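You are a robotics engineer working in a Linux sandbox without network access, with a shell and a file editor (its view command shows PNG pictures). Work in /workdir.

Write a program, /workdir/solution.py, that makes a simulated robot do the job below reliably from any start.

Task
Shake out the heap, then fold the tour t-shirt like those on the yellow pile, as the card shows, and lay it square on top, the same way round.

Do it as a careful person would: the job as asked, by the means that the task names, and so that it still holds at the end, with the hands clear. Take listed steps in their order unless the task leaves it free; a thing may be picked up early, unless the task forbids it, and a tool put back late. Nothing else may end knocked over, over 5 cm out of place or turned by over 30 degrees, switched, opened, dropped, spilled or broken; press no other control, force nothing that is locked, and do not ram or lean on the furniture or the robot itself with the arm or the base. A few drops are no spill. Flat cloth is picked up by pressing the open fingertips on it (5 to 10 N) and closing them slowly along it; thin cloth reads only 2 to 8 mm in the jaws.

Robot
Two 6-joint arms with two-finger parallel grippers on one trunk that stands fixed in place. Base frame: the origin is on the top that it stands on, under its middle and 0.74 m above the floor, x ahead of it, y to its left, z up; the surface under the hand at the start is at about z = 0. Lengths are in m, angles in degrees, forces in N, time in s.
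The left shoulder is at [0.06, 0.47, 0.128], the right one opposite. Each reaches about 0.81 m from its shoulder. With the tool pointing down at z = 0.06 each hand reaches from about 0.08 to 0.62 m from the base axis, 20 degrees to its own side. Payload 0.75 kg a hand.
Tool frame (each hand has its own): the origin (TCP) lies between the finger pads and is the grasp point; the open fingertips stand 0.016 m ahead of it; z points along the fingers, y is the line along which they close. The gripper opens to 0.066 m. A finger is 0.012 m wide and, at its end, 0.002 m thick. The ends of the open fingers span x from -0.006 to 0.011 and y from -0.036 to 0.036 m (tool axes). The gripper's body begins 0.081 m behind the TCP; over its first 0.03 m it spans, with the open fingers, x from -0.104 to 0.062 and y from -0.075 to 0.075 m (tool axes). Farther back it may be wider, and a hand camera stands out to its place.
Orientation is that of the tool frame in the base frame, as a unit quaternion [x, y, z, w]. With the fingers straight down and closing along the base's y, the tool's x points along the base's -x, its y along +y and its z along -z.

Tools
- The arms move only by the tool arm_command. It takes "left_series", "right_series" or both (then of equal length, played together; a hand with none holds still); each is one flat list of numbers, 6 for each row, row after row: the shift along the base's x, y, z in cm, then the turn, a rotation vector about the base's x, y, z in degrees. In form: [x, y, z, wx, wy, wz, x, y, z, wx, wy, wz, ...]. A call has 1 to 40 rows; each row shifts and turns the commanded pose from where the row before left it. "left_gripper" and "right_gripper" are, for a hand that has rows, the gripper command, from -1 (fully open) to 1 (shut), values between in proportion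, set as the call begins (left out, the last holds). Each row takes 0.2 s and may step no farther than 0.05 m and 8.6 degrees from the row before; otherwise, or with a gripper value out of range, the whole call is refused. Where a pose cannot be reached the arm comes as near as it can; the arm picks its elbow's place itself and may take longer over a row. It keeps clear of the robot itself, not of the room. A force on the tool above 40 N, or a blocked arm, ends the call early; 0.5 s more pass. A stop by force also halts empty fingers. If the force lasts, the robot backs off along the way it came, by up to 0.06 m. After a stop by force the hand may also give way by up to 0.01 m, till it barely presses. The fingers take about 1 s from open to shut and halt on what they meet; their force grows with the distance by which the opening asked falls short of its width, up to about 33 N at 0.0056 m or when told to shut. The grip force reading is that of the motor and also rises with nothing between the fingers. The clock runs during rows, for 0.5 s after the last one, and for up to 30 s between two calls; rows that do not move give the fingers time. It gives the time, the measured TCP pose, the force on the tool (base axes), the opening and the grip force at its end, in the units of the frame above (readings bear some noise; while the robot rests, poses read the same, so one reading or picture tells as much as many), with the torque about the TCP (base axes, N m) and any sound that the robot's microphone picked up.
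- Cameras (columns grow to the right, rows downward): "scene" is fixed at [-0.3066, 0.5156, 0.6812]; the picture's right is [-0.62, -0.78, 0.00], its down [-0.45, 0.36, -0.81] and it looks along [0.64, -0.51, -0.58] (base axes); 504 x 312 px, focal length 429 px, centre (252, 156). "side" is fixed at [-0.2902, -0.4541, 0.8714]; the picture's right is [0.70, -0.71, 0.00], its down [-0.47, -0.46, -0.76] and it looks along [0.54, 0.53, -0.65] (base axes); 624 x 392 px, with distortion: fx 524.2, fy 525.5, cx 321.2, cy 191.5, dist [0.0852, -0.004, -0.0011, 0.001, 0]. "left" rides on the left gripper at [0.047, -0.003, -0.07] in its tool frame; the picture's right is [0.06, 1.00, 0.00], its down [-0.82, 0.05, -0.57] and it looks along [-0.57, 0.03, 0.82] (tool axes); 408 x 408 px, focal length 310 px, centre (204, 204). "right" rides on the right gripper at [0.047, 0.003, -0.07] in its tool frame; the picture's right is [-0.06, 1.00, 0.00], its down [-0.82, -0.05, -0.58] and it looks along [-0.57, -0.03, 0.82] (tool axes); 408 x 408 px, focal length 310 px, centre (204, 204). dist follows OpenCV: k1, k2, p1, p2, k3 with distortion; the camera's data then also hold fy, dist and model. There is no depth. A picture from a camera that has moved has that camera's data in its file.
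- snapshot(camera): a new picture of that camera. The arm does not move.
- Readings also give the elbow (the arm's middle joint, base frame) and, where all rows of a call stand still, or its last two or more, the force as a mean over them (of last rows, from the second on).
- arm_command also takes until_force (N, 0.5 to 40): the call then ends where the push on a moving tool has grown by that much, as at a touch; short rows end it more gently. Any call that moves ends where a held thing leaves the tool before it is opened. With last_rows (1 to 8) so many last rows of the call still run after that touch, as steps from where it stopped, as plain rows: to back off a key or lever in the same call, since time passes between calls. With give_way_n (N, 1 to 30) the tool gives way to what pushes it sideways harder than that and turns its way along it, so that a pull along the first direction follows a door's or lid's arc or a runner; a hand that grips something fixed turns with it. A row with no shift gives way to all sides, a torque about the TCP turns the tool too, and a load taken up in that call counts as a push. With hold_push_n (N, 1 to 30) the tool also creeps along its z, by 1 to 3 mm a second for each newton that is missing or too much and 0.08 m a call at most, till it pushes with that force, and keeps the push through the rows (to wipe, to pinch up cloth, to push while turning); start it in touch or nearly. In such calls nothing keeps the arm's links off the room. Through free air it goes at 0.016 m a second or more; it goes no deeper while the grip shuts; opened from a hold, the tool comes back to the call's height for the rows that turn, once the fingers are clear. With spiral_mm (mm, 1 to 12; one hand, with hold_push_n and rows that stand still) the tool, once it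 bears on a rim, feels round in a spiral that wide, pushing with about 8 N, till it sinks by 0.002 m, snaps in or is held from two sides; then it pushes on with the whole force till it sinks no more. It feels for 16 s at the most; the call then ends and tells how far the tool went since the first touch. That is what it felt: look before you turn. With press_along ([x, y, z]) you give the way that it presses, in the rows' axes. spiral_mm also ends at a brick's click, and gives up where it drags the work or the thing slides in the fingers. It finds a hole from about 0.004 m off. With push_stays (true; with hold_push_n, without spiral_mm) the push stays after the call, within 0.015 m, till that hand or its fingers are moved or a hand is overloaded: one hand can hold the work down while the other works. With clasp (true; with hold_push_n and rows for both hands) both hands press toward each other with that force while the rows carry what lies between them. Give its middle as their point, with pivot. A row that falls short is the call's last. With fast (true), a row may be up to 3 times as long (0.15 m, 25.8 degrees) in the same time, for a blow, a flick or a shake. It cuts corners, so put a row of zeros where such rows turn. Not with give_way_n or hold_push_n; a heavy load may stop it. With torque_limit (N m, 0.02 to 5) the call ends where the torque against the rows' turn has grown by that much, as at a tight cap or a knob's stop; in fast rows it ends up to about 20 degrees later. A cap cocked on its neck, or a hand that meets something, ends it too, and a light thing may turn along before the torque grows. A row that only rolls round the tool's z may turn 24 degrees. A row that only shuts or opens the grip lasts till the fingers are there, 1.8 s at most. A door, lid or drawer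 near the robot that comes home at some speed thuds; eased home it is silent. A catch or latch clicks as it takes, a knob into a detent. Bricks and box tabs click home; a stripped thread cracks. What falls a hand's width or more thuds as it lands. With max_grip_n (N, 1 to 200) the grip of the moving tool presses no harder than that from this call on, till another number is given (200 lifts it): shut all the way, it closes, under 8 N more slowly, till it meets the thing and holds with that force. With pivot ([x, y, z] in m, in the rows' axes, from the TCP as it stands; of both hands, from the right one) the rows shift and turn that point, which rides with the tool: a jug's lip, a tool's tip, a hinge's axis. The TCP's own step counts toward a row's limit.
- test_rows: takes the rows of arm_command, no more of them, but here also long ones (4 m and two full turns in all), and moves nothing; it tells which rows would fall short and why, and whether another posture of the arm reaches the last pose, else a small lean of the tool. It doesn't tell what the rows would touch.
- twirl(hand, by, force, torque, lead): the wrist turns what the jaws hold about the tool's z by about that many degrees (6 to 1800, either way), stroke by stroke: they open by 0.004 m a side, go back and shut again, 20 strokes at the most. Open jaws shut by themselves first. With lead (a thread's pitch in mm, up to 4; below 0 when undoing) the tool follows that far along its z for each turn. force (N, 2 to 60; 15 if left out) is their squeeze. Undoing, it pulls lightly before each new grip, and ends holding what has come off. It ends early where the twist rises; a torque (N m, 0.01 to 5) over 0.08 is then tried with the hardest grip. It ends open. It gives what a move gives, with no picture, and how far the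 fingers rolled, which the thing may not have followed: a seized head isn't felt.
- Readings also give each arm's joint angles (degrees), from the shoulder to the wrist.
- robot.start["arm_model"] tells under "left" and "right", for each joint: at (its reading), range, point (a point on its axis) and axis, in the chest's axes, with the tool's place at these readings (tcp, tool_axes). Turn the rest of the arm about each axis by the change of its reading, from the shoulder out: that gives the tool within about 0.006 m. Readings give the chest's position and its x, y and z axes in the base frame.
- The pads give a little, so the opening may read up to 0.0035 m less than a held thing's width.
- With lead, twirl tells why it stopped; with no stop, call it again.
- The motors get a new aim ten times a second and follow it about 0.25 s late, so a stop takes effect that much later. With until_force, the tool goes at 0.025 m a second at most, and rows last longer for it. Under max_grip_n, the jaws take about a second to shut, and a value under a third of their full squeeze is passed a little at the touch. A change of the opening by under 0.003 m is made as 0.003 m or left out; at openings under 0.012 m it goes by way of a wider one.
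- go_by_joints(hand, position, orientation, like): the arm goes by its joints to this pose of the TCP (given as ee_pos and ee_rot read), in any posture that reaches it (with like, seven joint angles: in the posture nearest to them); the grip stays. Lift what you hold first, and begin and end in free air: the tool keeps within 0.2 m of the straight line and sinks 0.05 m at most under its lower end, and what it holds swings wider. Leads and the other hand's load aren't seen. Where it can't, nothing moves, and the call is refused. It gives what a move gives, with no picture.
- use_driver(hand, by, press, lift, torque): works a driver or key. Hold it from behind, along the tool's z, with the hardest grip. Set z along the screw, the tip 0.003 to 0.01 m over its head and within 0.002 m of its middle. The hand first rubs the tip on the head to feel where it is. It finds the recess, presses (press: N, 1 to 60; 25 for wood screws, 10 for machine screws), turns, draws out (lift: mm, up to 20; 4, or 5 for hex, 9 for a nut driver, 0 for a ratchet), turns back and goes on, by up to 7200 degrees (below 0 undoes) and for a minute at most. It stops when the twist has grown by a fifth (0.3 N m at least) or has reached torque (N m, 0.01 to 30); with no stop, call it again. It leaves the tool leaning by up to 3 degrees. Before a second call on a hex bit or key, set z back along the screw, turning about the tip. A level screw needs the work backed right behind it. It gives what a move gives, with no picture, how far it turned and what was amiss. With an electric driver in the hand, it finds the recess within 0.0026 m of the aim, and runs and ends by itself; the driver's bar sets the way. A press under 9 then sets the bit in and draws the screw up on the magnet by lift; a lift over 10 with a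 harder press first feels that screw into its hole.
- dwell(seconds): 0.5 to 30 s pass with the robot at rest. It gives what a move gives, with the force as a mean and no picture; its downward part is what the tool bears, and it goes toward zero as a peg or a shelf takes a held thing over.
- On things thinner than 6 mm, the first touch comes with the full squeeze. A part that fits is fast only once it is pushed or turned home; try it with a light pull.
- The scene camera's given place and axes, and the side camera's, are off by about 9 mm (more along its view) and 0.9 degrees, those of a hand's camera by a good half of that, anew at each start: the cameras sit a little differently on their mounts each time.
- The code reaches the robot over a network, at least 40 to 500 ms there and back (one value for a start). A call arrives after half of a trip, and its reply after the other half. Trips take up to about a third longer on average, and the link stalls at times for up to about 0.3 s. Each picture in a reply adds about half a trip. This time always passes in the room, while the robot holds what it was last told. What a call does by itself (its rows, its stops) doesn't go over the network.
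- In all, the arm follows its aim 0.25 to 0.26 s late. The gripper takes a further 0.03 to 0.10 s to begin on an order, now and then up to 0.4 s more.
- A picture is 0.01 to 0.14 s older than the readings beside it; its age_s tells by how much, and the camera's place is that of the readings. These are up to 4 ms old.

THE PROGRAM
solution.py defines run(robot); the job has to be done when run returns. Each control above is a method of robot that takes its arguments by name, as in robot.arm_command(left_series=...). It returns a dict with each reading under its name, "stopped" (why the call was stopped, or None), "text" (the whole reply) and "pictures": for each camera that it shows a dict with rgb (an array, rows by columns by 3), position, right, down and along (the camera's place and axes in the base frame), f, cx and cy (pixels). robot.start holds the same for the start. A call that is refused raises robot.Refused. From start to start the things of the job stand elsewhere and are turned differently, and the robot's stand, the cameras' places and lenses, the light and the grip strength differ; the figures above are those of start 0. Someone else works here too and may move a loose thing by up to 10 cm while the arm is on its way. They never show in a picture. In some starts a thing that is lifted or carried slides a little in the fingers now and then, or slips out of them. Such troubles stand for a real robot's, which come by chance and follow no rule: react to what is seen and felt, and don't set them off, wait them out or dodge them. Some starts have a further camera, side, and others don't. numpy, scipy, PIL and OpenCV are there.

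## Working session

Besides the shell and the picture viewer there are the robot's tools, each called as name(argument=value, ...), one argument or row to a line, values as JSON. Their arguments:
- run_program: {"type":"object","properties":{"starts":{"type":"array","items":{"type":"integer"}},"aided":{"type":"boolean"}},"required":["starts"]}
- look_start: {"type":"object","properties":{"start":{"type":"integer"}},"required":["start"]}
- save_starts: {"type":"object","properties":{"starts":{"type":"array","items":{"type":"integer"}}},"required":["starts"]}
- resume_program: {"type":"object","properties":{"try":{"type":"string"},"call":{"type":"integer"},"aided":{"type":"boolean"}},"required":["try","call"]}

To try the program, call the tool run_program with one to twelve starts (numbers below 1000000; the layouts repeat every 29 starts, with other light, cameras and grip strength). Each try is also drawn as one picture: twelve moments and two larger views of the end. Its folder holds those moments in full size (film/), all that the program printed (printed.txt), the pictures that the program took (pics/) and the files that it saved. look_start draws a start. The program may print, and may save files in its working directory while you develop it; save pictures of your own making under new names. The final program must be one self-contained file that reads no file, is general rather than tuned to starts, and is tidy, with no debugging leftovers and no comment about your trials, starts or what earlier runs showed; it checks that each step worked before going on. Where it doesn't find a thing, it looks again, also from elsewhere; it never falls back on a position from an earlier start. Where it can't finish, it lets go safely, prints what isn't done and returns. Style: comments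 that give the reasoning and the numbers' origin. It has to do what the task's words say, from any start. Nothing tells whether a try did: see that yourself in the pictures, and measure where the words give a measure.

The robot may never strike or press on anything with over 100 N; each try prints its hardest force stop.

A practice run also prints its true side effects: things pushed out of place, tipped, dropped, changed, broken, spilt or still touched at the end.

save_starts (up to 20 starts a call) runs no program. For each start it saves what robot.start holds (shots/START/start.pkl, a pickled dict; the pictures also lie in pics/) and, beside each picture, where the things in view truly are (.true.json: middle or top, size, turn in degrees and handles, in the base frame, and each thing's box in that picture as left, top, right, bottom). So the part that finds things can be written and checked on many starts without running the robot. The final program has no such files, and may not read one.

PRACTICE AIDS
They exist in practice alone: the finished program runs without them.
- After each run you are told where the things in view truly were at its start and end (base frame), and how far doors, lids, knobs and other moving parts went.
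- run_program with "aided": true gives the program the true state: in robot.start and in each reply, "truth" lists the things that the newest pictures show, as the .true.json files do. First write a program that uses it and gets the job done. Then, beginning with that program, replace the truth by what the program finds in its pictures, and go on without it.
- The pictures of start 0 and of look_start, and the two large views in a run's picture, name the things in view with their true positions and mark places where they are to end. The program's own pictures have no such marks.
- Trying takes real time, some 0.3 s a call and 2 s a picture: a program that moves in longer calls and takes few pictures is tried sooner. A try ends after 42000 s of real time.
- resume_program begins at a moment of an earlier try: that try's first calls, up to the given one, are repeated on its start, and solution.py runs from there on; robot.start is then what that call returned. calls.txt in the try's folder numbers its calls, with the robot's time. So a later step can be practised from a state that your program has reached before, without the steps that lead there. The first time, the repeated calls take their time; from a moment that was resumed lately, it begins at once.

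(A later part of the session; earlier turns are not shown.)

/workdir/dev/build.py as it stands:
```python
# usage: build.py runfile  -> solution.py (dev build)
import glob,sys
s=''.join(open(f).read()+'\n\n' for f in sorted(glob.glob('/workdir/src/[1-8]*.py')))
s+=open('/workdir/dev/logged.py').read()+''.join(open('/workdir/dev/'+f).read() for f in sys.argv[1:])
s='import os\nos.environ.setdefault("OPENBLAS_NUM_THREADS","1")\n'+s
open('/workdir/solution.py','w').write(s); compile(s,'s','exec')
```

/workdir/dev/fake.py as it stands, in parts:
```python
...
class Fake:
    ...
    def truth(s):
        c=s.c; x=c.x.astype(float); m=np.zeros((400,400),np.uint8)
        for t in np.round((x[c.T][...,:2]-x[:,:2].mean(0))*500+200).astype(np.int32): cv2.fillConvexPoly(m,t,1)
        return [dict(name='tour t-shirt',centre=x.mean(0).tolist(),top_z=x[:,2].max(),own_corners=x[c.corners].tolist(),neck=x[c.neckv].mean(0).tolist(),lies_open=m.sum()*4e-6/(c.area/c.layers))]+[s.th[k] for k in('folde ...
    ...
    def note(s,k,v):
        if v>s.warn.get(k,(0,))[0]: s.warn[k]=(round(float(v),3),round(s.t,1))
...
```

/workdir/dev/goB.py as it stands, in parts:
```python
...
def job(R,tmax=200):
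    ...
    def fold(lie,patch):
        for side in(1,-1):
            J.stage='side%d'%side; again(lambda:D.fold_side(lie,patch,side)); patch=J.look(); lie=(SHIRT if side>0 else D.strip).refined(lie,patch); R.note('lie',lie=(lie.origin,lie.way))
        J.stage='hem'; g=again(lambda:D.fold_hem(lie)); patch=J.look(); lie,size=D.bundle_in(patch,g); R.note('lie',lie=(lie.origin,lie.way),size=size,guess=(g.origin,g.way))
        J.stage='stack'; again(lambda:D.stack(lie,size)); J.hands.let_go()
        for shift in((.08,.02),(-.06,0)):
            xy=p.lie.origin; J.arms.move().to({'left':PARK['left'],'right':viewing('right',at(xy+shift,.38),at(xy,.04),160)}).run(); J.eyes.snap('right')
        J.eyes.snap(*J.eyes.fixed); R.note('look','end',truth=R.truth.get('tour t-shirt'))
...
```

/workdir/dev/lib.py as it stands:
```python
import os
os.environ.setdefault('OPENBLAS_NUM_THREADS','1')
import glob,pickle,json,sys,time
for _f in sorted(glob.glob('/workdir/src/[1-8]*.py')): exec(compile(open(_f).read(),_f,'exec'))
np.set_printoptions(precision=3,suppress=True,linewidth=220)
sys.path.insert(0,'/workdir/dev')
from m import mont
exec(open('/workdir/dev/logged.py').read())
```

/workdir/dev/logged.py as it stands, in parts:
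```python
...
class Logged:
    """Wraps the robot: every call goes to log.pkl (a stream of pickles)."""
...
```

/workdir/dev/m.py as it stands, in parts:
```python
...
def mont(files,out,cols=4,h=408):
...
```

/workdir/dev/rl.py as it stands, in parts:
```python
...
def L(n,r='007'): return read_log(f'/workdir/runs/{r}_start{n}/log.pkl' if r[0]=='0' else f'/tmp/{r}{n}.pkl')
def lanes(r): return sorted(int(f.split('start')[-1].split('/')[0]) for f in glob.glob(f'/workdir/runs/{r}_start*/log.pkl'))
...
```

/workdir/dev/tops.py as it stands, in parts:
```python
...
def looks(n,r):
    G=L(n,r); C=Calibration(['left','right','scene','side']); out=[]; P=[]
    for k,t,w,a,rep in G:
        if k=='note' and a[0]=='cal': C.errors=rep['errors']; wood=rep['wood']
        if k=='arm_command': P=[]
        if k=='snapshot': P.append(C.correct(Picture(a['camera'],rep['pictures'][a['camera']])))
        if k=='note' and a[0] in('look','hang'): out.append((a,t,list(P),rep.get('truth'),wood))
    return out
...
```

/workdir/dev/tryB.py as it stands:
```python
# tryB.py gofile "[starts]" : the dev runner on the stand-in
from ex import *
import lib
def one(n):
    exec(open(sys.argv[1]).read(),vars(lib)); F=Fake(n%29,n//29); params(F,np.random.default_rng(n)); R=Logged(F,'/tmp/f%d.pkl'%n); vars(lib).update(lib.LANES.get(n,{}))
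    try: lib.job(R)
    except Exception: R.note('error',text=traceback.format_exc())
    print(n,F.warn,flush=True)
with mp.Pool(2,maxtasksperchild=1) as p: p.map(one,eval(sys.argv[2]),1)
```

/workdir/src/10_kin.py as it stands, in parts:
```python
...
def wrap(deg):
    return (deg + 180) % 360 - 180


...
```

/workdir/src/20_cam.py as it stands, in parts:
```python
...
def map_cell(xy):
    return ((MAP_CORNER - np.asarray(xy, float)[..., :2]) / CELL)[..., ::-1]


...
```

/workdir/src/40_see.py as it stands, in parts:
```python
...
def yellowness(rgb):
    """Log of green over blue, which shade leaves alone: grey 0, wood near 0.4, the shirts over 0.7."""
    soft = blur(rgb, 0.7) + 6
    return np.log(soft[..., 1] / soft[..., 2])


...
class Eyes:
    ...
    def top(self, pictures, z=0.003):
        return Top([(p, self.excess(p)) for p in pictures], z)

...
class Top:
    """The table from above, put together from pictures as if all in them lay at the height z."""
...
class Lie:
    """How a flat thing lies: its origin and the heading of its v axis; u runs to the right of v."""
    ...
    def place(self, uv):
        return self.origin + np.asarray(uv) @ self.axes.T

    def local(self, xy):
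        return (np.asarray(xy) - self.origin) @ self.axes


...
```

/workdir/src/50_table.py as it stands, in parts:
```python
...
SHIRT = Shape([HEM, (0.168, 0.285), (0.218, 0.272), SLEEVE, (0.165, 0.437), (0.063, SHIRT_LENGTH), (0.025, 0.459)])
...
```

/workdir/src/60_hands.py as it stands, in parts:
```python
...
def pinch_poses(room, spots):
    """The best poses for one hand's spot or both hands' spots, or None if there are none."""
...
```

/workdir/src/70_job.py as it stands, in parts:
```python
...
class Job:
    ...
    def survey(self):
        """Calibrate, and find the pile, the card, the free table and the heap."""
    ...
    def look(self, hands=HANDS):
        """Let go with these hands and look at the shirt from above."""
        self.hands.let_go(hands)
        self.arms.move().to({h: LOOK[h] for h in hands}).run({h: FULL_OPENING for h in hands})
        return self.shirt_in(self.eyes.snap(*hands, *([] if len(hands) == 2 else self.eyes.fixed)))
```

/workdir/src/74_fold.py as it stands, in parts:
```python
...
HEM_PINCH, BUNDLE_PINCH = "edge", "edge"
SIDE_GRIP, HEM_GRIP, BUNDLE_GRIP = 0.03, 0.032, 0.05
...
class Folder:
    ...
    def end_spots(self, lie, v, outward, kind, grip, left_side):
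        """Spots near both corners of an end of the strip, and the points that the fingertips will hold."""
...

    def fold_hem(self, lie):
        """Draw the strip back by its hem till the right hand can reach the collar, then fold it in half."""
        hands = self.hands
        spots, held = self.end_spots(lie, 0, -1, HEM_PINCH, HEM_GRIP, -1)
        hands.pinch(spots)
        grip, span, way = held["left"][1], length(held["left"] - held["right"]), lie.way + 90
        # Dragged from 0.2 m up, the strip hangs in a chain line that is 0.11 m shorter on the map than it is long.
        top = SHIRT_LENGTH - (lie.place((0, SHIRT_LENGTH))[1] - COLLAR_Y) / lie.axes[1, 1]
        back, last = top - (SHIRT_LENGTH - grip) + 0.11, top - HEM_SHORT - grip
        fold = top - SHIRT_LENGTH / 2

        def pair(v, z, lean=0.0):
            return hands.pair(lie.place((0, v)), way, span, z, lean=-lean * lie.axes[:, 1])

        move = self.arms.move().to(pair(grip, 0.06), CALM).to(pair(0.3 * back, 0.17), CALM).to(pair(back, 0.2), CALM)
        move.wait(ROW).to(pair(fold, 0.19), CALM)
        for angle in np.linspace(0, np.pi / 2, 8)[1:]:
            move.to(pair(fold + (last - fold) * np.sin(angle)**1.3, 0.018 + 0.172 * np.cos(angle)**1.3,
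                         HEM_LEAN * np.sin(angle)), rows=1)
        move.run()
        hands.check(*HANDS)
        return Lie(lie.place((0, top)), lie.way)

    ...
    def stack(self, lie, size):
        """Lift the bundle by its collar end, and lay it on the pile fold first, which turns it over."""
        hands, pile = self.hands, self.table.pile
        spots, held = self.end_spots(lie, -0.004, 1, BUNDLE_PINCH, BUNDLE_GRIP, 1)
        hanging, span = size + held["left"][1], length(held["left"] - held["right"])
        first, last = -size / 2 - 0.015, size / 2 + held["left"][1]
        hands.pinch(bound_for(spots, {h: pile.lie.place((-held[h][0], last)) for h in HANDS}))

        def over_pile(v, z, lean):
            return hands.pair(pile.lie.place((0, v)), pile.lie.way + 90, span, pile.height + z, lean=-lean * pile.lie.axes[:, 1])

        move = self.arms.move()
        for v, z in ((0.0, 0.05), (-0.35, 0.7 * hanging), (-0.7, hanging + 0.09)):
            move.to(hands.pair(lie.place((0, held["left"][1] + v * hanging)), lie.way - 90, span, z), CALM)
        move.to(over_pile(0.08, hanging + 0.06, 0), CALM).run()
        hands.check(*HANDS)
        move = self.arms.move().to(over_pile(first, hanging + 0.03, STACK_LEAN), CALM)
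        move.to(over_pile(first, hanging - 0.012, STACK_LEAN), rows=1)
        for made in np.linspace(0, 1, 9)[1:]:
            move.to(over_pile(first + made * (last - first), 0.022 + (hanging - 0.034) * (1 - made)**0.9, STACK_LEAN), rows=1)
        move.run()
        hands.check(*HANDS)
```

View /workdir/view/a.jpg

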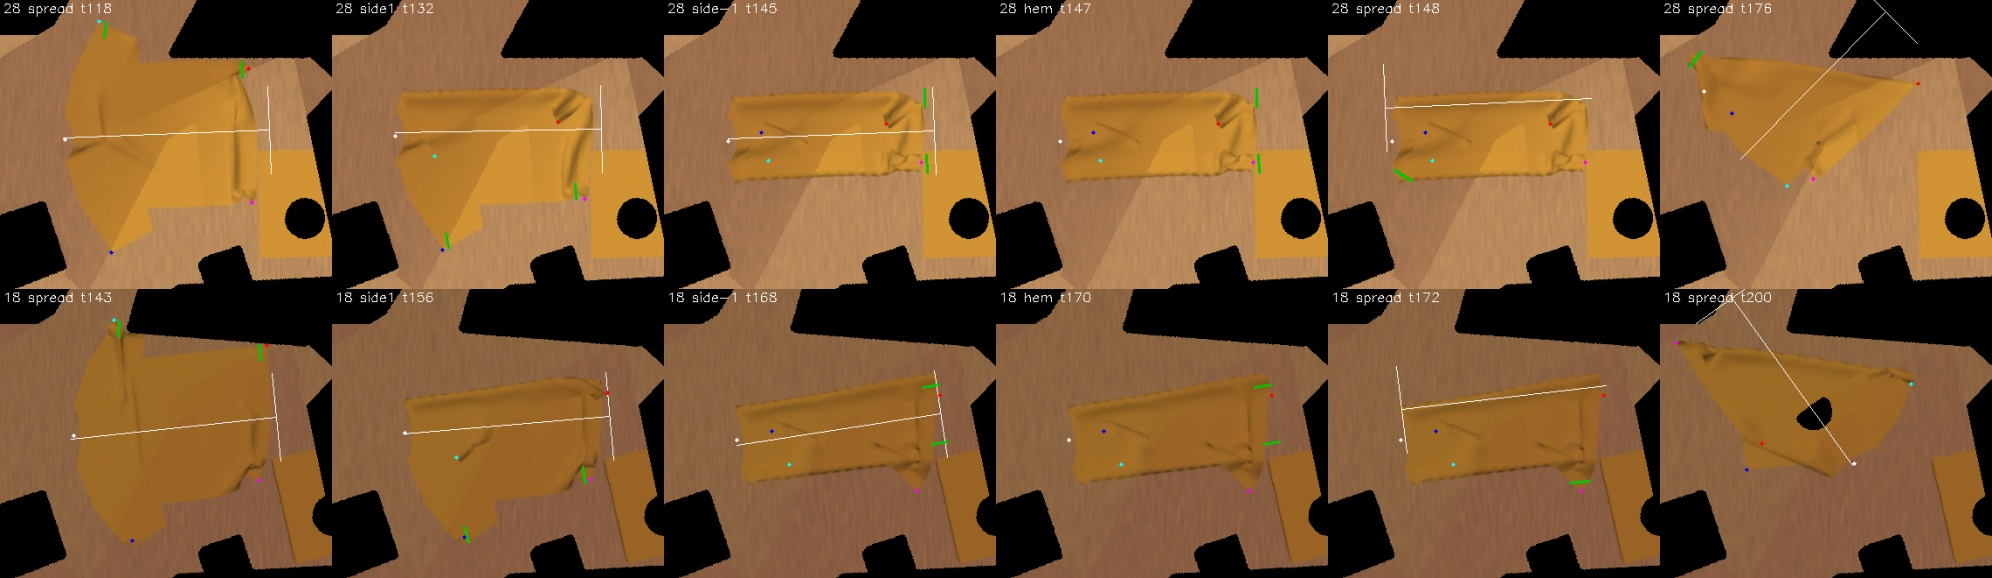

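```bash
cd /workdir; python3 - <<'E'
p='src/74_fold.py'; s=open(p).read()
s=s.replace("def fold_hem(self, lie):","def fold_hem(self, lie, patch):")
s=s.replace('''        spots, held = self.end_spots(lie, 0, -1, HEM_PINCH, HEM_GRIP, -1)
''','''        u, v = lie.local(patch.points).T
        end = np.mean([v[abs(u - side * 0.065) < 0.02].min() for side in (1, -1)])
        for kind in (HEM_PINCH, "edge", "corner", "side"):
            spots, held = self.end_spots(lie, end, -1, kind, HEM_GRIP, -1)
            if pinch_poses(self.arms.room, spots):
                break
''')
s=s.replace('''        spots, held = self.end_spots(lie, -0.004, 1, BUNDLE_PINCH, BUNDLE_GRIP, 1)
''','''        for kind in (BUNDLE_PINCH, "edge", "corner", "side"):
            spots, held = self.end_spots(lie, -0.004, 1, kind, BUNDLE_GRIP, 1)
            if pinch_poses(self.arms.room, spots):
                break
''')
open(p,'w').write(s)
p='dev/goB.py'; s=open(p).read()
s=s.replace("D.fold_hem(lie)","D.fold_hem(lie,patch)")
open(p,'w').write(s)
p='dev/f1.py'; s=open(p).read()
s=s.replace("D.fold_hem(lie)","D.fold_hem(lie,patch)")
open(p,'w').write(s)
E
cd dev; time python3 tryB.py goB.py "[28,18]"; python3 rl.py f "[28,18]"; cd ..; python3 dev/build.py goB.py
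```

```text
28 {'overstretch': (0.009, 151.0)}
18 {'overstretch': (0.034, 87.8), 'left card': (0.001, 99.7), 'arms': (0.01, 172.2)}
== 28 wall 1 min sim 179: cal(0,0.00) 18:P[l19.8] L[ 0.21] m0.24 34:P[l2.0] 45:P[r2.0] L[ 0.65] m0.67 62:P[l2.0 r2.0] L[ 0.82] m0.81^ 78:P[l2.0] 89:P[r2.0] L[ 0.59] m0.84^ 106:P[l2.0 r2.0] L[ 0.91] m0.93 124:P[l2.0 r2.0] L[side1 0.71] 137:P[l2.0 r2.0] L[side- 0.48] 150:P[l2.0 r2.0] L[hem 0.25] 164:P[l2.0 r2.0] L[end 0.27]
== 18 wall 1 min sim 204: cal(0,0.00) 19:P[l19.8] L[ 0.23] m0.26 35:P[l2.0] 46:P[r2.0] L[ 0.69] m0.99^ 65:P[l2.0 r2.0] L[ 0.91] m1.11 82:P[l2.0 r2.0] L[ 0.85] m0.97^ 100:P[l2.0] 111:P[r2.0] L[ 0.63] m0.75^ 130:P[l2.0 r2.0] L[ 0.92] m0.98 148:P[l2.0 r2.0] L[side1 0.69] 161:P[l2.0 r2.0] L[side- 0.50] 174:P[l2.0 r2.0] L[hem 0.28] 190:P[l2.0 r2.0] L[end 0.28]
real	1m9.943s
user	2m3.923s
sys	0m0.712s
```

```bash
cd /workdir; cat > dev/goS.py <<'E'
def run(robot):
    import traceback
    cv2.setNumThreads(1)
    R=Logged(robot)
    try:
        J=Job(R); heap=J.survey(); p=J.table.pile
        R.note('cal',fit=J.fit,errors=J.arms.calibration.errors,wood=J.eyes.wood)
        R.note('pile',origin=p.lie.origin,way=p.lie.way,size=(p.width,p.length,p.height),layout=(J.table.layout.origin,J.table.layout.way),truth=dict(R.truth),space=J.table.space.astype(np.float16),heap=heap.centre,rgb=heap.top.rgb.astype(np.uint8))
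        J.look(); R.note('look','spread',truth=R.truth.get('tour t-shirt'))
    except Exception: R.note('error',text=traceback.format_exc())
E
python3 dev/build.py goS.py
```

```text
(no output)
```

run_program(
  starts=[0,28,21,11,8,18],
  aided=true,
)

```text
start 0: the program ran to its end; ended at 16 s after 27 calls; force stops 0; side effects: none; picture: runs/008_start0/film.png
truly, at the start (base frame, m): tour t-shirt middle [0.127, 0.139, 0.035], its own corners (two of the hem, then the upper outer ends) [[0.102, 0.199, 0.001], [0.149, 0.148, 0.001], [0.115, 0.033, 0.002], [0.087, 0.115, 0.001]], the middle of its top edge [0.106, 0.124, 0.078], 17% lying open; orange patch plug middle [0.278, -0.539, 0.007], turned 11.0 degrees; orange patch plug middle [0.242, -0.539, 0.007], turned 172.0 degrees; red patch plug middle [0.203, -0.539, 0.007], turned 8.0 degrees; orange patch lead middle [0.26, -0.65, 0.003]; folding card middle [0.556, -0.136, 0.133], turned -95.0 degrees; folded tour t-shirt middle [0.061, -0.228, 0.031], turned -74.0 degrees
truly, at the end (base frame, m): tour t-shirt middle [0.127, 0.139, 0.035], its own corners (two of the hem, then the upper outer ends) [[0.102, 0.199, 0.001], [0.149, 0.148, 0.001], [0.115, 0.033, 0.002], [0.087, 0.115, 0.001]], the middle of its top edge [0.106, 0.124, 0.078], 17% lying open

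start 28: the program ran to its end; ended at 17 s after 27 calls; force stops 0; side effects: none; picture: runs/008_start28/film.png
truly, at the start (base frame, m): tour t-shirt middle [0.177, 0.189, 0.035], its own corners (two of the hem, then the upper outer ends) [[0.152, 0.249, 0.001], [0.199, 0.198, 0.001], [0.165, 0.083, 0.002], [0.137, 0.165, 0.001]], the middle of its top edge [0.156, 0.174, 0.078], 17% lying open; orange patch plug middle [0.328, -0.489, 0.007], turned 11.0 degrees; orange patch plug middle [0.292, -0.489, 0.007], turned 172.0 degrees; red patch plug middle [0.253, -0.489, 0.007], turned 8.0 degrees; orange patch lead middle [0.31, -0.6, 0.003]; red patch plug middle [0.217, -0.489, 0.007], turned 155.0 degrees; red patch lead middle [0.235, -0.6, 0.003]; folded tour t-shirt middle [0.158, -0.17, 0.031], turned -89.0 degrees; folded tour t-shirt middle [0.153, -0.176, 0.01], turned -92.0 degrees; folding card middle [0.594, -0.083, 0.133], turned -90.0 degrees
truly, at the end (base frame, m): tour t-shirt middle [0.177, 0.189, 0.035], its own corners (two of the hem, then the upper outer ends) [[0.152, 0.249, 0.001], [0.199, 0.198, 0.001], [0.165, 0.083, 0.002], [0.137, 0.165, 0.001]], the middle of its top edge [0.156, 0.174, 0.078], 17% lying open

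start 21: the program ran to its end; ended at 18 s after 27 calls; force stops 0; side effects: none; picture: runs/008_start21/film.png
truly, at the start (base frame, m): tour t-shirt middle [0.177, 0.139, 0.035], its own corners (two of the hem, then the upper outer ends) [[0.152, 0.199, 0.001], [0.199, 0.148, 0.001], [0.165, 0.033, 0.002], [0.137, 0.115, 0.001]], the middle of its top edge [0.156, 0.124, 0.078], 17% lying open; orange patch plug middle [0.328, -0.539, 0.007], turned 11.0 degrees; orange patch plug middle [0.292, -0.539, 0.007], turned 172.0 degrees; red patch plug middle [0.253, -0.539, 0.007], turned 8.0 degrees; red patch plug middle [0.217, -0.539, 0.007], turned 155.0 degrees; orange patch lead middle [0.31, -0.65, 0.003]; red patch lead middle [0.235, -0.65, 0.003]; folded tour t-shirt middle [0.128, -0.231, 0.031], turned -80.0 degrees; folded tour t-shirt middle [0.124, -0.238, 0.01], turned -82.0 degrees; folding card middle [0.625, -0.137, 0.133], turned -88.0 degrees
truly, at the end (base frame, m): tour t-shirt middle [0.177, 0.139, 0.035], its own corners (two of the hem, then the upper outer ends) [[0.152, 0.199, 0.001], [0.199, 0.148, 0.001], [0.165, 0.033, 0.002], [0.137, 0.115, 0.001]], the middle of its top edge [0.156, 0.124, 0.078], 17% lying open

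start 11: the program ran to its end; ended at 18 s after 27 calls; force stops 0; side effects: none; picture: runs/008_start11/film.png
truly, at the start (base frame, m): tour t-shirt middle [0.177, 0.139, 0.035], its own corners (two of the hem, then the upper outer ends) [[0.152, 0.199, 0.001], [0.199, 0.148, 0.001], [0.165, 0.033, 0.002], [0.137, 0.115, 0.001]], the middle of its top edge [0.156, 0.124, 0.078], 17% lying open; orange patch plug middle [0.328, -0.539, 0.007], turned 11.0 degrees; orange patch plug middle [0.292, -0.539, 0.007], turned 172.0 degrees; red patch plug middle [0.253, -0.539, 0.007], turned 8.0 degrees; red patch plug middle [0.217, -0.539, 0.007], turned 155.0 degrees; orange patch lead middle [0.31, -0.65, 0.003]; red patch lead middle [0.235, -0.65, 0.003]; folded tour t-shirt middle [0.177, -0.208, 0.031], turned -76.0 degrees; folded tour t-shirt middle [0.173, -0.215, 0.01], turned -79.0 degrees; folding card middle [0.61, -0.1, 0.133], turned -98.0 degrees
truly, at the end (base frame, m): tour t-shirt middle [0.177, 0.139, 0.035], its own corners (two of the hem, then the upper outer ends) [[0.152, 0.199, 0.001], [0.199, 0.148, 0.001], [0.165, 0.033, 0.002], [0.137, 0.115, 0.001]], the middle of its top edge [0.156, 0.124, 0.078], 17% lying open

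start 8: the program ran to its end; ended at 19 s after 27 calls; force stops 0; side effects: none; picture: runs/008_start8/film.png
truly, at the start (base frame, m): tour t-shirt middle [0.177, 0.189, 0.035], its own corners (two of the hem, then the upper outer ends) [[0.152, 0.249, 0.001], [0.199, 0.198, 0.001], [0.165, 0.083, 0.002], [0.137, 0.165, 0.001]], the middle of its top edge [0.156, 0.174, 0.078], 17% lying open; orange patch plug middle [0.328, -0.489, 0.007], turned 11.0 degrees; orange patch plug middle [0.292, -0.489, 0.007], turned 172.0 degrees; red patch plug middle [0.253, -0.489, 0.007], turned 8.0 degrees; orange patch lead middle [0.31, -0.6, 0.003]; red patch plug middle [0.217, -0.489, 0.007], turned 155.0 degrees; red patch lead middle [0.235, -0.6, 0.003]; folded tour t-shirt middle [0.16, -0.22, 0.031], turned -79.0 degrees; folded tour t-shirt middle [0.155, -0.226, 0.01], turned -82.0 degrees
truly, at the end (base frame, m): tour t-shirt middle [0.177, 0.189, 0.035], its own corners (two of the hem, then the upper outer ends) [[0.152, 0.249, 0.001], [0.199, 0.198, 0.001], [0.165, 0.083, 0.002], [0.137, 0.165, 0.001]], the middle of its top edge [0.156, 0.174, 0.078], 17% lying open

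start 18: the program ran to its end; ended at 19 s after 27 calls; force stops 0; side effects: none; picture: runs/008_start18/film.png
truly, at the start (base frame, m): tour t-shirt middle [0.186, 0.163, 0.036], its own corners (two of the hem, then the upper outer ends) [[0.259, 0.159, 0.003], [0.174, 0.142, 0.02], [0.17, 0.264, 0.001], [0.24, 0.086, 0.001]], the middle of its top edge [0.093, 0.211, 0.003], 17% lying open; orange patch plug middle [0.328, -0.489, 0.007], turned 11.0 degrees; orange patch plug middle [0.292, -0.489, 0.007], turned 172.0 degrees; red patch plug middle [0.253, -0.489, 0.007], turned 8.0 degrees; orange patch lead middle [0.31, -0.6, 0.003]; red patch plug middle [0.217, -0.489, 0.007], turned 155.0 degrees; red patch lead middle [0.235, -0.6, 0.003]; folded tour t-shirt middle [0.14, -0.222, 0.031], turned -77.0 degrees; folded tour t-shirt middle [0.136, -0.229, 0.01], turned -79.0 degrees
truly, at the end (base frame, m): tour t-shirt middle [0.186, 0.163, 0.036], its own corners (two of the hem, then the upper outer ends) [[0.259, 0.159, 0.003], [0.174, 0.142, 0.02], [0.17, 0.264, 0.001], [0.24, 0.086, 0.001]], the middle of its top edge [0.093, 0.211, 0.003], 17% lying open
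```

```bash
cd /workdir/dev; python3 rl.py 008; cat > r4.py <<'E'
from tops import *
ims=[]; r=sys.argv[1]
for n in lanes(r):
    G=L(n,r); p=[e[4] for e in G if e[0]=='note' and e[3][0]=='pile']
    if not p: continue
    p=p[0]; t=p['truth']['folded tour t-shirt']; L0=Lie(t['centre'][:2],t['yaw']+90)
    print(n,'size',np.array(p['size'])*1e3,'off',L0.local(p['origin'])*1e3,'%.1f'%wrap(p['way']-L0.way),'layout',p['layout'])
    if 'rgb' not in p: continue
    im=p['rgb'][...,::-1].copy(); im[p['space']<0]//=2; cv2.polylines(im,[map_cell(Lie(*p['layout']).place(SHIRT.corners)).astype(np.int32)],1,(255,255,255)); ims.append(im[:,40:600])
    a,t,P,tr,w=looks(n,r)[-1]; ims.append(Top([(q,yellowness(q.rgb)-w[q.name]) for q in P],.003).rgb[:,40:600,::-1].astype(np.uint8))
if ims: mont(ims,'/workdir/view/a.jpg',4,380)
E
python3 r4.py 008
```

```text
== 0 wall 1 min sim 16: cal(1516,0.28) L[ 0.17]
== 8 wall 1 min sim 18: cal(1570,0.31) L[ 0.17]
== 11 wall 1 min sim 18: cal(1541,0.29) L[ 0.17]
== 18 wall 1 min sim 18: cal(1626,0.26) L[ 0.17]
== 21 wall 1 min sim 18: cal(1367,0.31) L[ 0.17]
== 28 wall 1 min sim 17: cal(1633,0.27) L[ 0.17]
0 size [206.316 230.491  40.428] off [3.264 0.145] -2.6 layout (array([ 0.245, -0.09 ]), 78)
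8 size [207.939 232.643  37.284] off [ 2.008 -4.669] -3.0 layout (array([ 0.3  , -0.075]), 90)
11 size [209.551 231.864  34.178] off [-1.096 -2.097] -2.2 layout (array([ 0.315, -0.055]), 82)
18 size [203.723 230.706  41.147] off [2.057 0.216] -1.7 layout (array([ 0.31 , -0.065]), 98)
21 size [206.01  230.241  39.308] off [ 3.108 -5.638] -1.9 layout (array([ 0.315, -0.075]), 90)
28 size [206.   232.    36.21] off [ 4.679 -5.28 ] -3.0 layout (array([ 0.305, -0.055]), 90)
```

View /workdir/view/a.jpg

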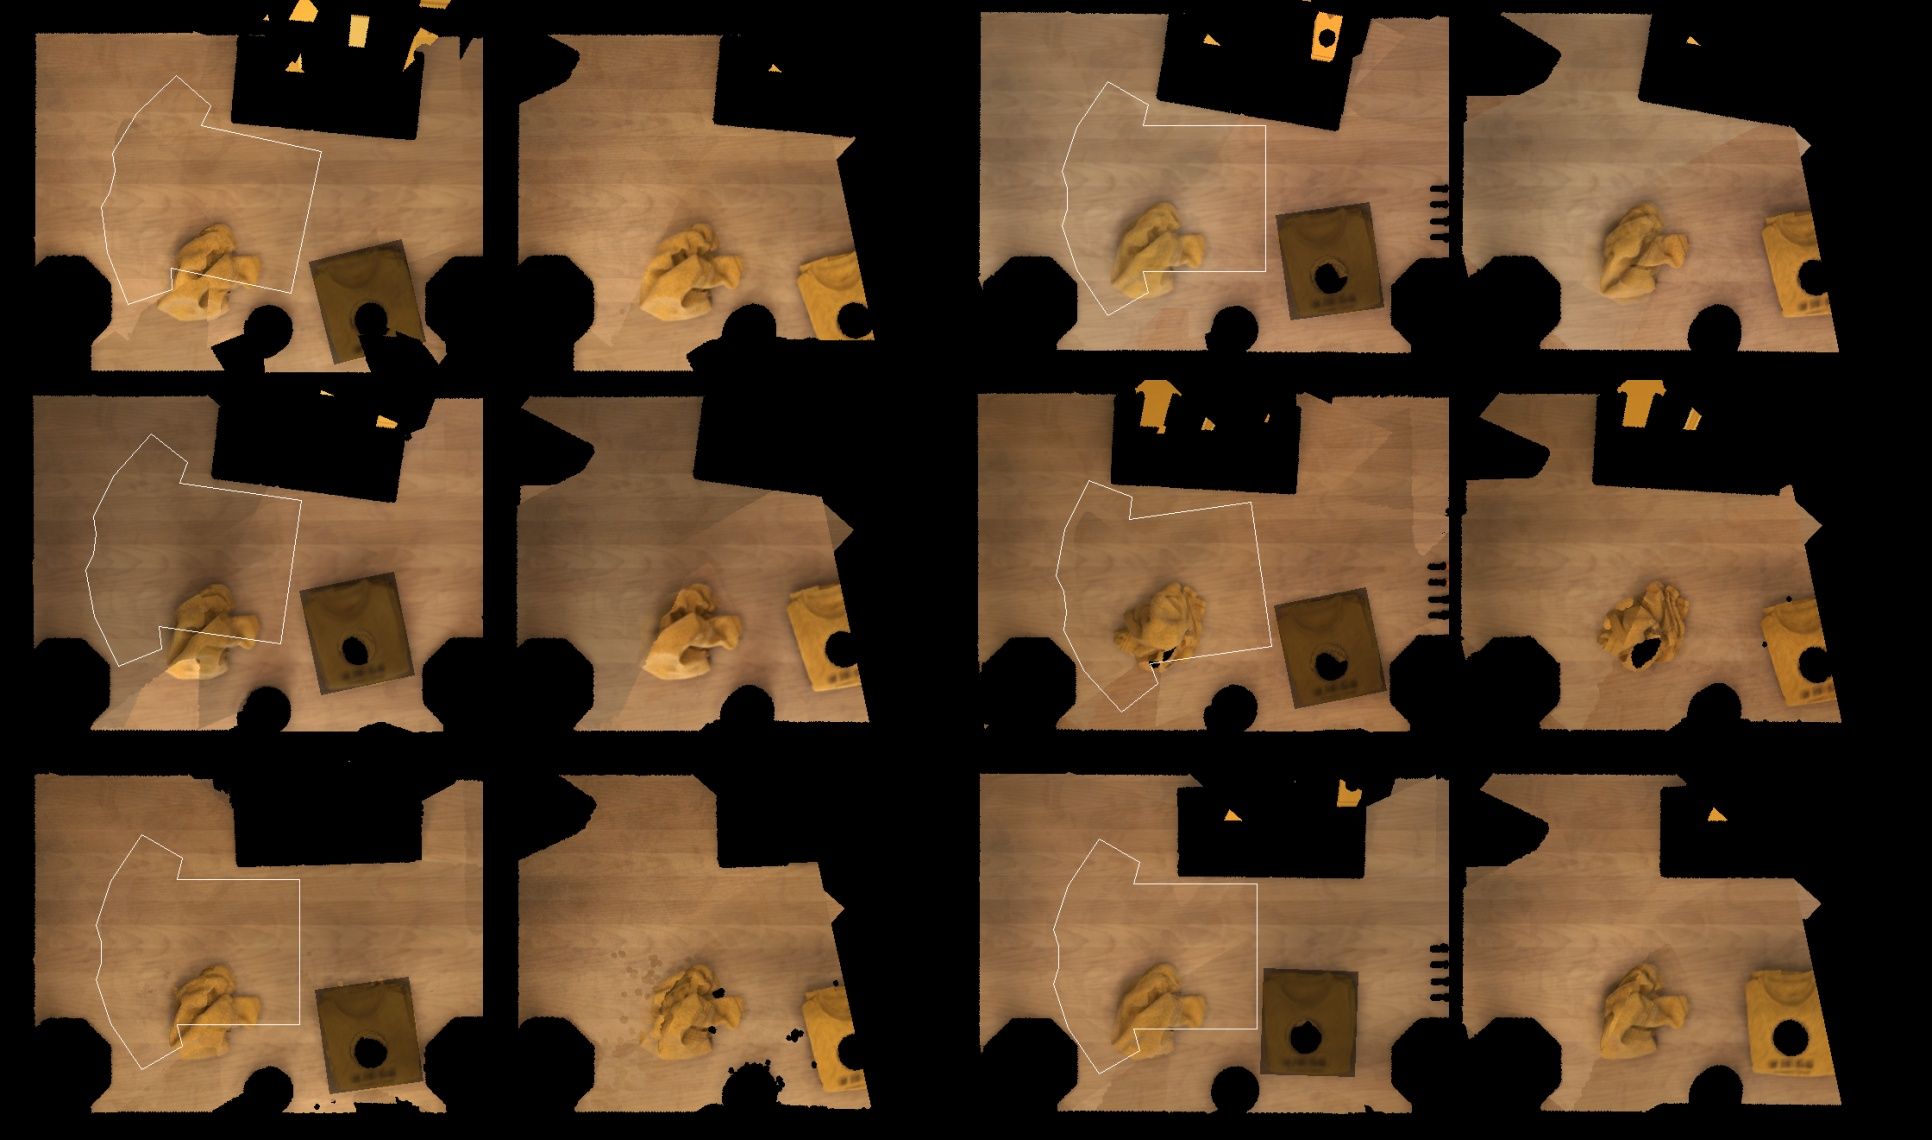

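```bash
cd /workdir; python3 dev/build.py goB.py
```

```text
(no output)
```

run_program(
  starts=[0,28,21,11,8,18,3,1,2,5,6,23],
  aided=true,
)

```text
start 0: the program ran to its end; ended at 235 s after 155 calls; force stops 0; side effects: none; picture: runs/009_start0/film.png
truly, at the start (base frame, m): tour t-shirt middle [0.127, 0.139, 0.035], its own corners (two of the hem, then the upper outer ends) [[0.102, 0.199, 0.001], [0.149, 0.148, 0.001], [0.115, 0.033, 0.002], [0.087, 0.115, 0.001]], the middle of its top edge [0.106, 0.124, 0.078], 17% lying open; orange patch plug middle [0.278, -0.539, 0.007], turned 11.0 degrees; orange patch plug middle [0.242, -0.539, 0.007], turned 172.0 degrees; red patch plug middle [0.203, -0.539, 0.007], turned 8.0 degrees; orange patch lead middle [0.26, -0.65, 0.003]; folding card middle [0.556, -0.136, 0.133], turned -95.0 degrees; folded tour t-shirt middle [0.061, -0.228, 0.031], turned -74.0 degrees
truly, at the end (base frame, m): tour t-shirt middle [0.115, -0.216, 0.054], its own corners (two of the hem, then the upper outer ends) [[0.255, -0.176, 0.005], [0.172, -0.177, 0.002], [0.119, -0.258, 0.052], [0.029, -0.2, 0.053]], the middle of its top edge [0.153, -0.219, 0.076], 24% lying open; folded tour t-shirt middle [0.061, -0.228, 0.031], turned -74.0 degrees; folded tour t-shirt middle [0.058, -0.235, 0.01], turned -77.0 degrees

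start 28: the program ran to its end; ended at 209 s after 119 calls; force stops 0; side effects: none; picture: runs/009_start28/film.png
truly, at the start (base frame, m): tour t-shirt middle [0.177, 0.189, 0.035], its own corners (two of the hem, then the upper outer ends) [[0.152, 0.249, 0.001], [0.199, 0.198, 0.001], [0.165, 0.083, 0.002], [0.137, 0.165, 0.001]], the middle of its top edge [0.156, 0.174, 0.078], 17% lying open; orange patch plug middle [0.328, -0.489, 0.007], turned 11.0 degrees; orange patch plug middle [0.292, -0.489, 0.007], turned 172.0 degrees; red patch plug middle [0.253, -0.489, 0.007], turned 8.0 degrees; orange patch lead middle [0.31, -0.6, 0.003]; red patch plug middle [0.217, -0.489, 0.007], turned 155.0 degrees; red patch lead middle [0.235, -0.6, 0.003]; folded tour t-shirt middle [0.158, -0.17, 0.031], turned -89.0 degrees; folded tour t-shirt middle [0.153, -0.176, 0.01], turned -92.0 degrees; folding card middle [0.594, -0.083, 0.133], turned -90.0 degrees
truly, at the end (base frame, m): tour t-shirt middle [0.356, 0.245, 0.011], its own corners (two of the hem, then the upper outer ends) [[0.181, 0.169, 0.002], [0.414, -0.044, 0.013], [0.222, 0.22, 0.001], [0.347, 0.405, 0.022]], the middle of its top edge [0.359, 0.406, 0.002], 49% lying open

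start 21: the program ran to its end; ended at 237 s after 155 calls; force stops 0; side effects: none; picture: runs/009_start21/film.png
truly, at the start (base frame, m): tour t-shirt middle [0.177, 0.139, 0.035], its own corners (two of the hem, then the upper outer ends) [[0.152, 0.199, 0.001], [0.199, 0.148, 0.001], [0.165, 0.033, 0.002], [0.137, 0.115, 0.001]], the middle of its top edge [0.156, 0.124, 0.078], 17% lying open; orange patch plug middle [0.328, -0.539, 0.007], turned 11.0 degrees; orange patch plug middle [0.292, -0.539, 0.007], turned 172.0 degrees; red patch plug middle [0.253, -0.539, 0.007], turned 8.0 degrees; red patch plug middle [0.217, -0.539, 0.007], turned 155.0 degrees; orange patch lead middle [0.31, -0.65, 0.003]; red patch lead middle [0.235, -0.65, 0.003]; folded tour t-shirt middle [0.128, -0.231, 0.031], turned -80.0 degrees; folded tour t-shirt middle [0.124, -0.238, 0.01], turned -82.0 degrees; folding card middle [0.625, -0.137, 0.133], turned -88.0 degrees
truly, at the end (base frame, m): tour t-shirt middle [0.149, -0.22, 0.051], its own corners (two of the hem, then the upper outer ends) [[0.272, -0.109, 0.007], [0.248, -0.208, 0.056], [0.125, -0.247, 0.054], [0.049, -0.206, 0.055]], the middle of its top edge [0.222, -0.228, 0.064], 31% lying open; folded tour t-shirt middle [0.129, -0.231, 0.031], turned -80.0 degrees; folded tour t-shirt middle [0.124, -0.238, 0.01], turned -82.0 degrees

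start 11: the program ran to its end; ended at 212 s after 115 calls; force stops 0; side effects: none; picture: runs/009_start11/film.png
truly, at the start (base frame, m): tour t-shirt middle [0.177, 0.139, 0.035], its own corners (two of the hem, then the upper outer ends) [[0.152, 0.199, 0.001], [0.199, 0.148, 0.001], [0.165, 0.033, 0.002], [0.137, 0.115, 0.001]], the middle of its top edge [0.156, 0.124, 0.078], 17% lying open; orange patch plug middle [0.328, -0.539, 0.007], turned 11.0 degrees; orange patch plug middle [0.292, -0.539, 0.007], turned 172.0 degrees; red patch plug middle [0.253, -0.539, 0.007], turned 8.0 degrees; red patch plug middle [0.217, -0.539, 0.007], turned 155.0 degrees; orange patch lead middle [0.31, -0.65, 0.003]; red patch lead middle [0.235, -0.65, 0.003]; folded tour t-shirt middle [0.177, -0.208, 0.031], turned -76.0 degrees; folded tour t-shirt middle [0.173, -0.215, 0.01], turned -79.0 degrees; folding card middle [0.61, -0.1, 0.133], turned -98.0 degrees
truly, at the end (base frame, m): tour t-shirt middle [0.365, 0.212, 0.008], its own corners (two of the hem, then the upper outer ends) [[0.338, 0.111, 0.002], [0.432, -0.068, 0.014], [0.112, 0.128, 0.003], [0.515, 0.446, 0.016]], the middle of its top edge [0.262, 0.37, 0.002], 70% lying open

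start 8: the program ran to its end; ended at 216 s after 124 calls; force stops 0; side effects: none; picture: runs/009_start8/film.png
truly, at the start (base frame, m): tour t-shirt middle [0.177, 0.189, 0.035], its own corners (two of the hem, then the upper outer ends) [[0.152, 0.249, 0.001], [0.199, 0.198, 0.001], [0.165, 0.083, 0.002], [0.137, 0.165, 0.001]], the middle of its top edge [0.156, 0.174, 0.078], 17% lying open; orange patch plug middle [0.328, -0.489, 0.007], turned 11.0 degrees; orange patch plug middle [0.292, -0.489, 0.007], turned 172.0 degrees; red patch plug middle [0.253, -0.489, 0.007], turned 8.0 degrees; orange patch lead middle [0.31, -0.6, 0.003]; red patch plug middle [0.217, -0.489, 0.007], turned 155.0 degrees; red patch lead middle [0.235, -0.6, 0.003]; folded tour t-shirt middle [0.16, -0.22, 0.031], turned -79.0 degrees; folded tour t-shirt middle [0.155, -0.226, 0.01], turned -82.0 degrees
truly, at the end (base frame, m): tour t-shirt middle [0.335, 0.174, 0.004], its own corners (two of the hem, then the upper outer ends) [[0.194, 0.036, 0.002], [0.493, -0.067, 0.002], [0.542, 0.297, 0.011], [0.074, 0.306, 0.004]], the middle of its top edge [0.349, 0.386, 0.002], 90% lying open

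start 18: the program ran to its end; ended at 203 s after 111 calls; force stops 0; side effects: none; picture: runs/009_start18/film.png
truly, at the start (base frame, m): tour t-shirt middle [0.186, 0.163, 0.036], its own corners (two of the hem, then the upper outer ends) [[0.259, 0.159, 0.003], [0.174, 0.142, 0.02], [0.17, 0.264, 0.001], [0.24, 0.086, 0.001]], the middle of its top edge [0.093, 0.211, 0.003], 17% lying open; orange patch plug middle [0.328, -0.489, 0.007], turned 11.0 degrees; orange patch plug middle [0.292, -0.489, 0.007], turned 172.0 degrees; red patch plug middle [0.253, -0.489, 0.007], turned 8.0 degrees; orange patch lead middle [0.31, -0.6, 0.003]; red patch plug middle [0.217, -0.489, 0.007], turned 155.0 degrees; red patch lead middle [0.235, -0.6, 0.003]; folded tour t-shirt middle [0.14, -0.222, 0.031], turned -77.0 degrees; folded tour t-shirt middle [0.136, -0.229, 0.01], turned -79.0 degrees
truly, at the end (base frame, m): tour t-shirt middle [0.356, 0.213, 0.007], its own corners (two of the hem, then the upper outer ends) [[0.193, 0.403, 0.002], [0.142, 0.076, 0.01], [0.41, -0.054, 0.021], [0.498, 0.403, 0.013]], the middle of its top edge [0.341, 0.211, 0.018], 63% lying open

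start 3: the program ran to its end; ended at 221 s after 121 calls; force stops 0; side effects: none; picture: runs/009_start3/film.png
truly, at the start (base frame, m): tour t-shirt middle [0.194, 0.177, 0.036], its own corners (two of the hem, then the upper outer ends) [[0.121, 0.181, 0.003], [0.206, 0.198, 0.02], [0.21, 0.076, 0.001], [0.14, 0.254, 0.001]], the middle of its top edge [0.287, 0.129, 0.003], 17% lying open; orange patch plug middle [0.328, -0.489, 0.007], turned 11.0 degrees; orange patch plug middle [0.292, -0.489, 0.007], turned 172.0 degrees; red patch plug middle [0.253, -0.489, 0.007], turned 8.0 degrees; orange patch lead middle [0.31, -0.6, 0.003]; red patch plug middle [0.217, -0.489, 0.007], turned 155.0 degrees; red patch lead middle [0.235, -0.6, 0.003]; folded tour t-shirt middle [0.153, -0.239, 0.031], turned -97.0 degrees; folded tour t-shirt middle [0.147, -0.244, 0.01], turned -99.0 degrees
truly, at the end (base frame, m): tour t-shirt middle [0.371, 0.085, 0.008], its own corners (two of the hem, then the upper outer ends) [[0.493, -0.028, 0.018], [0.315, -0.128, 0.008], [0.234, 0.161, 0.001], [0.565, 0.247, 0.028]], the middle of its top edge [0.314, 0.279, 0.002], 68% lying open

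start 1: the program ran to its end; ended at 219 s after 119 calls; force stops 0; side effects: none; picture: runs/009_start1/film.png
truly, at the start (base frame, m): tour t-shirt middle [0.186, 0.163, 0.036], its own corners (two of the hem, then the upper outer ends) [[0.259, 0.159, 0.003], [0.174, 0.142, 0.02], [0.17, 0.264, 0.001], [0.24, 0.086, 0.001]], the middle of its top edge [0.093, 0.211, 0.003], 17% lying open; orange patch plug middle [0.328, -0.489, 0.007], turned 11.0 degrees; orange patch plug middle [0.292, -0.489, 0.007], turned 172.0 degrees; red patch plug middle [0.253, -0.489, 0.007], turned 8.0 degrees; orange patch lead middle [0.31, -0.6, 0.003]; red patch plug middle [0.217, -0.489, 0.007], turned 155.0 degrees; red patch lead middle [0.235, -0.6, 0.003]; folded tour t-shirt middle [0.168, -0.239, 0.031], turned -118.0 degrees; folded tour t-shirt middle [0.16, -0.242, 0.01], turned -121.0 degrees
truly, at the end (base frame, m): tour t-shirt middle [0.318, 0.188, 0.004], its own corners (two of the hem, then the upper outer ends) [[0.249, -0.025, 0.002], [0.481, -0.038, 0.009], [0.563, 0.334, 0.009], [0.036, 0.282, 0.003]], the middle of its top edge [0.297, 0.4, 0.002], 92% lying open

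start 2: the program ran to its end; ended at 227 s after 154 calls; force stops 0; side effects: none; picture: runs/009_start2/film.png
truly, at the start (base frame, m): tour t-shirt middle [0.186, 0.163, 0.036], its own corners (two of the hem, then the upper outer ends) [[0.259, 0.159, 0.003], [0.174, 0.142, 0.02], [0.17, 0.264, 0.001], [0.24, 0.086, 0.001]], the middle of its top edge [0.093, 0.211, 0.003], 17% lying open; orange patch plug middle [0.328, -0.489, 0.007], turned 11.0 degrees; orange patch plug middle [0.292, -0.489, 0.007], turned 172.0 degrees; red patch plug middle [0.253, -0.489, 0.007], turned 8.0 degrees; orange patch lead middle [0.31, -0.6, 0.003]; red patch plug middle [0.217, -0.489, 0.007], turned 155.0 degrees; red patch lead middle [0.235, -0.6, 0.003]; folded tour t-shirt middle [0.12, -0.251, 0.031], turned -95.0 degrees; folded tour t-shirt middle [0.114, -0.257, 0.01], turned -98.0 degrees; folding card middle [0.629, -0.109, 0.133], turned -87.0 degrees
truly, at the end (base frame, m): tour t-shirt middle [0.142, -0.234, 0.049], its own corners (two of the hem, then the upper outer ends) [[0.293, -0.146, 0.013], [0.248, -0.252, 0.041], [0.111, -0.28, 0.052], [0.049, -0.107, 0.009]], the middle of its top edge [0.221, -0.268, 0.062], 32% lying open; folded tour t-shirt middle [0.12, -0.252, 0.031], turned -95.0 degrees; folded tour t-shirt middle [0.114, -0.257, 0.01], turned -98.0 degrees

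start 5: the program ran to its end; ended at 220 s after 111 calls; force stops 0; side effects: none; picture: runs/009_start5/film.png
truly, at the start (base frame, m): tour t-shirt middle [0.194, 0.127, 0.036], its own corners (two of the hem, then the upper outer ends) [[0.121, 0.131, 0.003], [0.206, 0.148, 0.02], [0.21, 0.026, 0.001], [0.14, 0.204, 0.001]], the middle of its top edge [0.287, 0.079, 0.003], 17% lying open; orange patch plug middle [0.328, -0.539, 0.007], turned 11.0 degrees; orange patch plug middle [0.292, -0.539, 0.007], turned 172.0 degrees; red patch plug middle [0.253, -0.539, 0.007], turned 8.0 degrees; red patch plug middle [0.217, -0.539, 0.007], turned 155.0 degrees; orange patch lead middle [0.31, -0.65, 0.003]; red patch lead middle [0.235, -0.65, 0.003]; folded tour t-shirt middle [0.115, -0.21, 0.031], turned -75.0 degrees; folded tour t-shirt middle [0.111, -0.217, 0.01], turned -78.0 degrees
truly, at the end (base frame, m): tour t-shirt middle [0.364, 0.2, 0.007], its own corners (two of the hem, then the upper outer ends) [[0.422, -0.033, 0.012], [0.227, 0.198, 0.012], [0.505, 0.464, 0.035], [0.162, 0.082, 0.004]], the middle of its top edge [0.277, 0.343, 0.002], 58% lying open

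start 6: the program ran to its end; ended at 228 s after 126 calls; force stops 0; side effects: none; picture: runs/009_start6/film.png
truly, at the start (base frame, m): tour t-shirt middle [0.194, 0.177, 0.036], its own corners (two of the hem, then the upper outer ends) [[0.121, 0.181, 0.003], [0.206, 0.198, 0.02], [0.21, 0.076, 0.001], [0.14, 0.254, 0.001]], the middle of its top edge [0.287, 0.129, 0.003], 17% lying open; orange patch plug middle [0.328, -0.489, 0.007], turned 11.0 degrees; orange patch plug middle [0.292, -0.489, 0.007], turned 172.0 degrees; red patch plug middle [0.253, -0.489, 0.007], turned 8.0 degrees; orange patch lead middle [0.31, -0.6, 0.003]; red patch plug middle [0.217, -0.489, 0.007], turned 155.0 degrees; red patch lead middle [0.235, -0.6, 0.003]; folded tour t-shirt middle [0.164, -0.195, 0.031], turned -83.0 degrees; folded tour t-shirt middle [0.159, -0.202, 0.01], turned -85.0 degrees
truly, at the end (base frame, m): tour t-shirt middle [0.355, 0.2, 0.004], its own corners (two of the hem, then the upper outer ends) [[0.16, -0.028, 0.012], [0.5, -0.07, 0.011], [0.59, 0.307, 0.033], [0.099, 0.346, 0.004]], the middle of its top edge [0.381, 0.409, 0.002], 94% lying open

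start 23: the program ran to its end; ended at 202 s after 118 calls; force stops 0; side effects: none; picture: runs/009_start23/film.png
truly, at the start (base frame, m): tour t-shirt middle [0.177, 0.189, 0.035], its own corners (two of the hem, then the upper outer ends) [[0.152, 0.249, 0.001], [0.199, 0.198, 0.001], [0.165, 0.083, 0.002], [0.137, 0.165, 0.001]], the middle of its top edge [0.156, 0.174, 0.078], 17% lying open; orange patch plug middle [0.328, -0.489, 0.007], turned 11.0 degrees; orange patch plug middle [0.292, -0.489, 0.007], turned 172.0 degrees; red patch plug middle [0.253, -0.489, 0.007], turned 8.0 degrees; orange patch lead middle [0.31, -0.6, 0.003]; red patch plug middle [0.217, -0.489, 0.007], turned 155.0 degrees; red patch lead middle [0.235, -0.6, 0.003]; folded tour t-shirt middle [0.106, -0.189, 0.031], turned -83.0 degrees; folded tour t-shirt middle [0.101, -0.195, 0.01], turned -85.0 degrees
truly, at the end (base frame, m): tour t-shirt middle [0.339, 0.217, 0.007], its own corners (two of the hem, then the upper outer ends) [[0.431, -0.07, 0.02], [0.286, 0.157, 0.002], [0.482, 0.464, 0.012], [0.117, 0.102, 0.001]], the middle of its top edge [0.247, 0.357, 0.002], 61% lying open
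```

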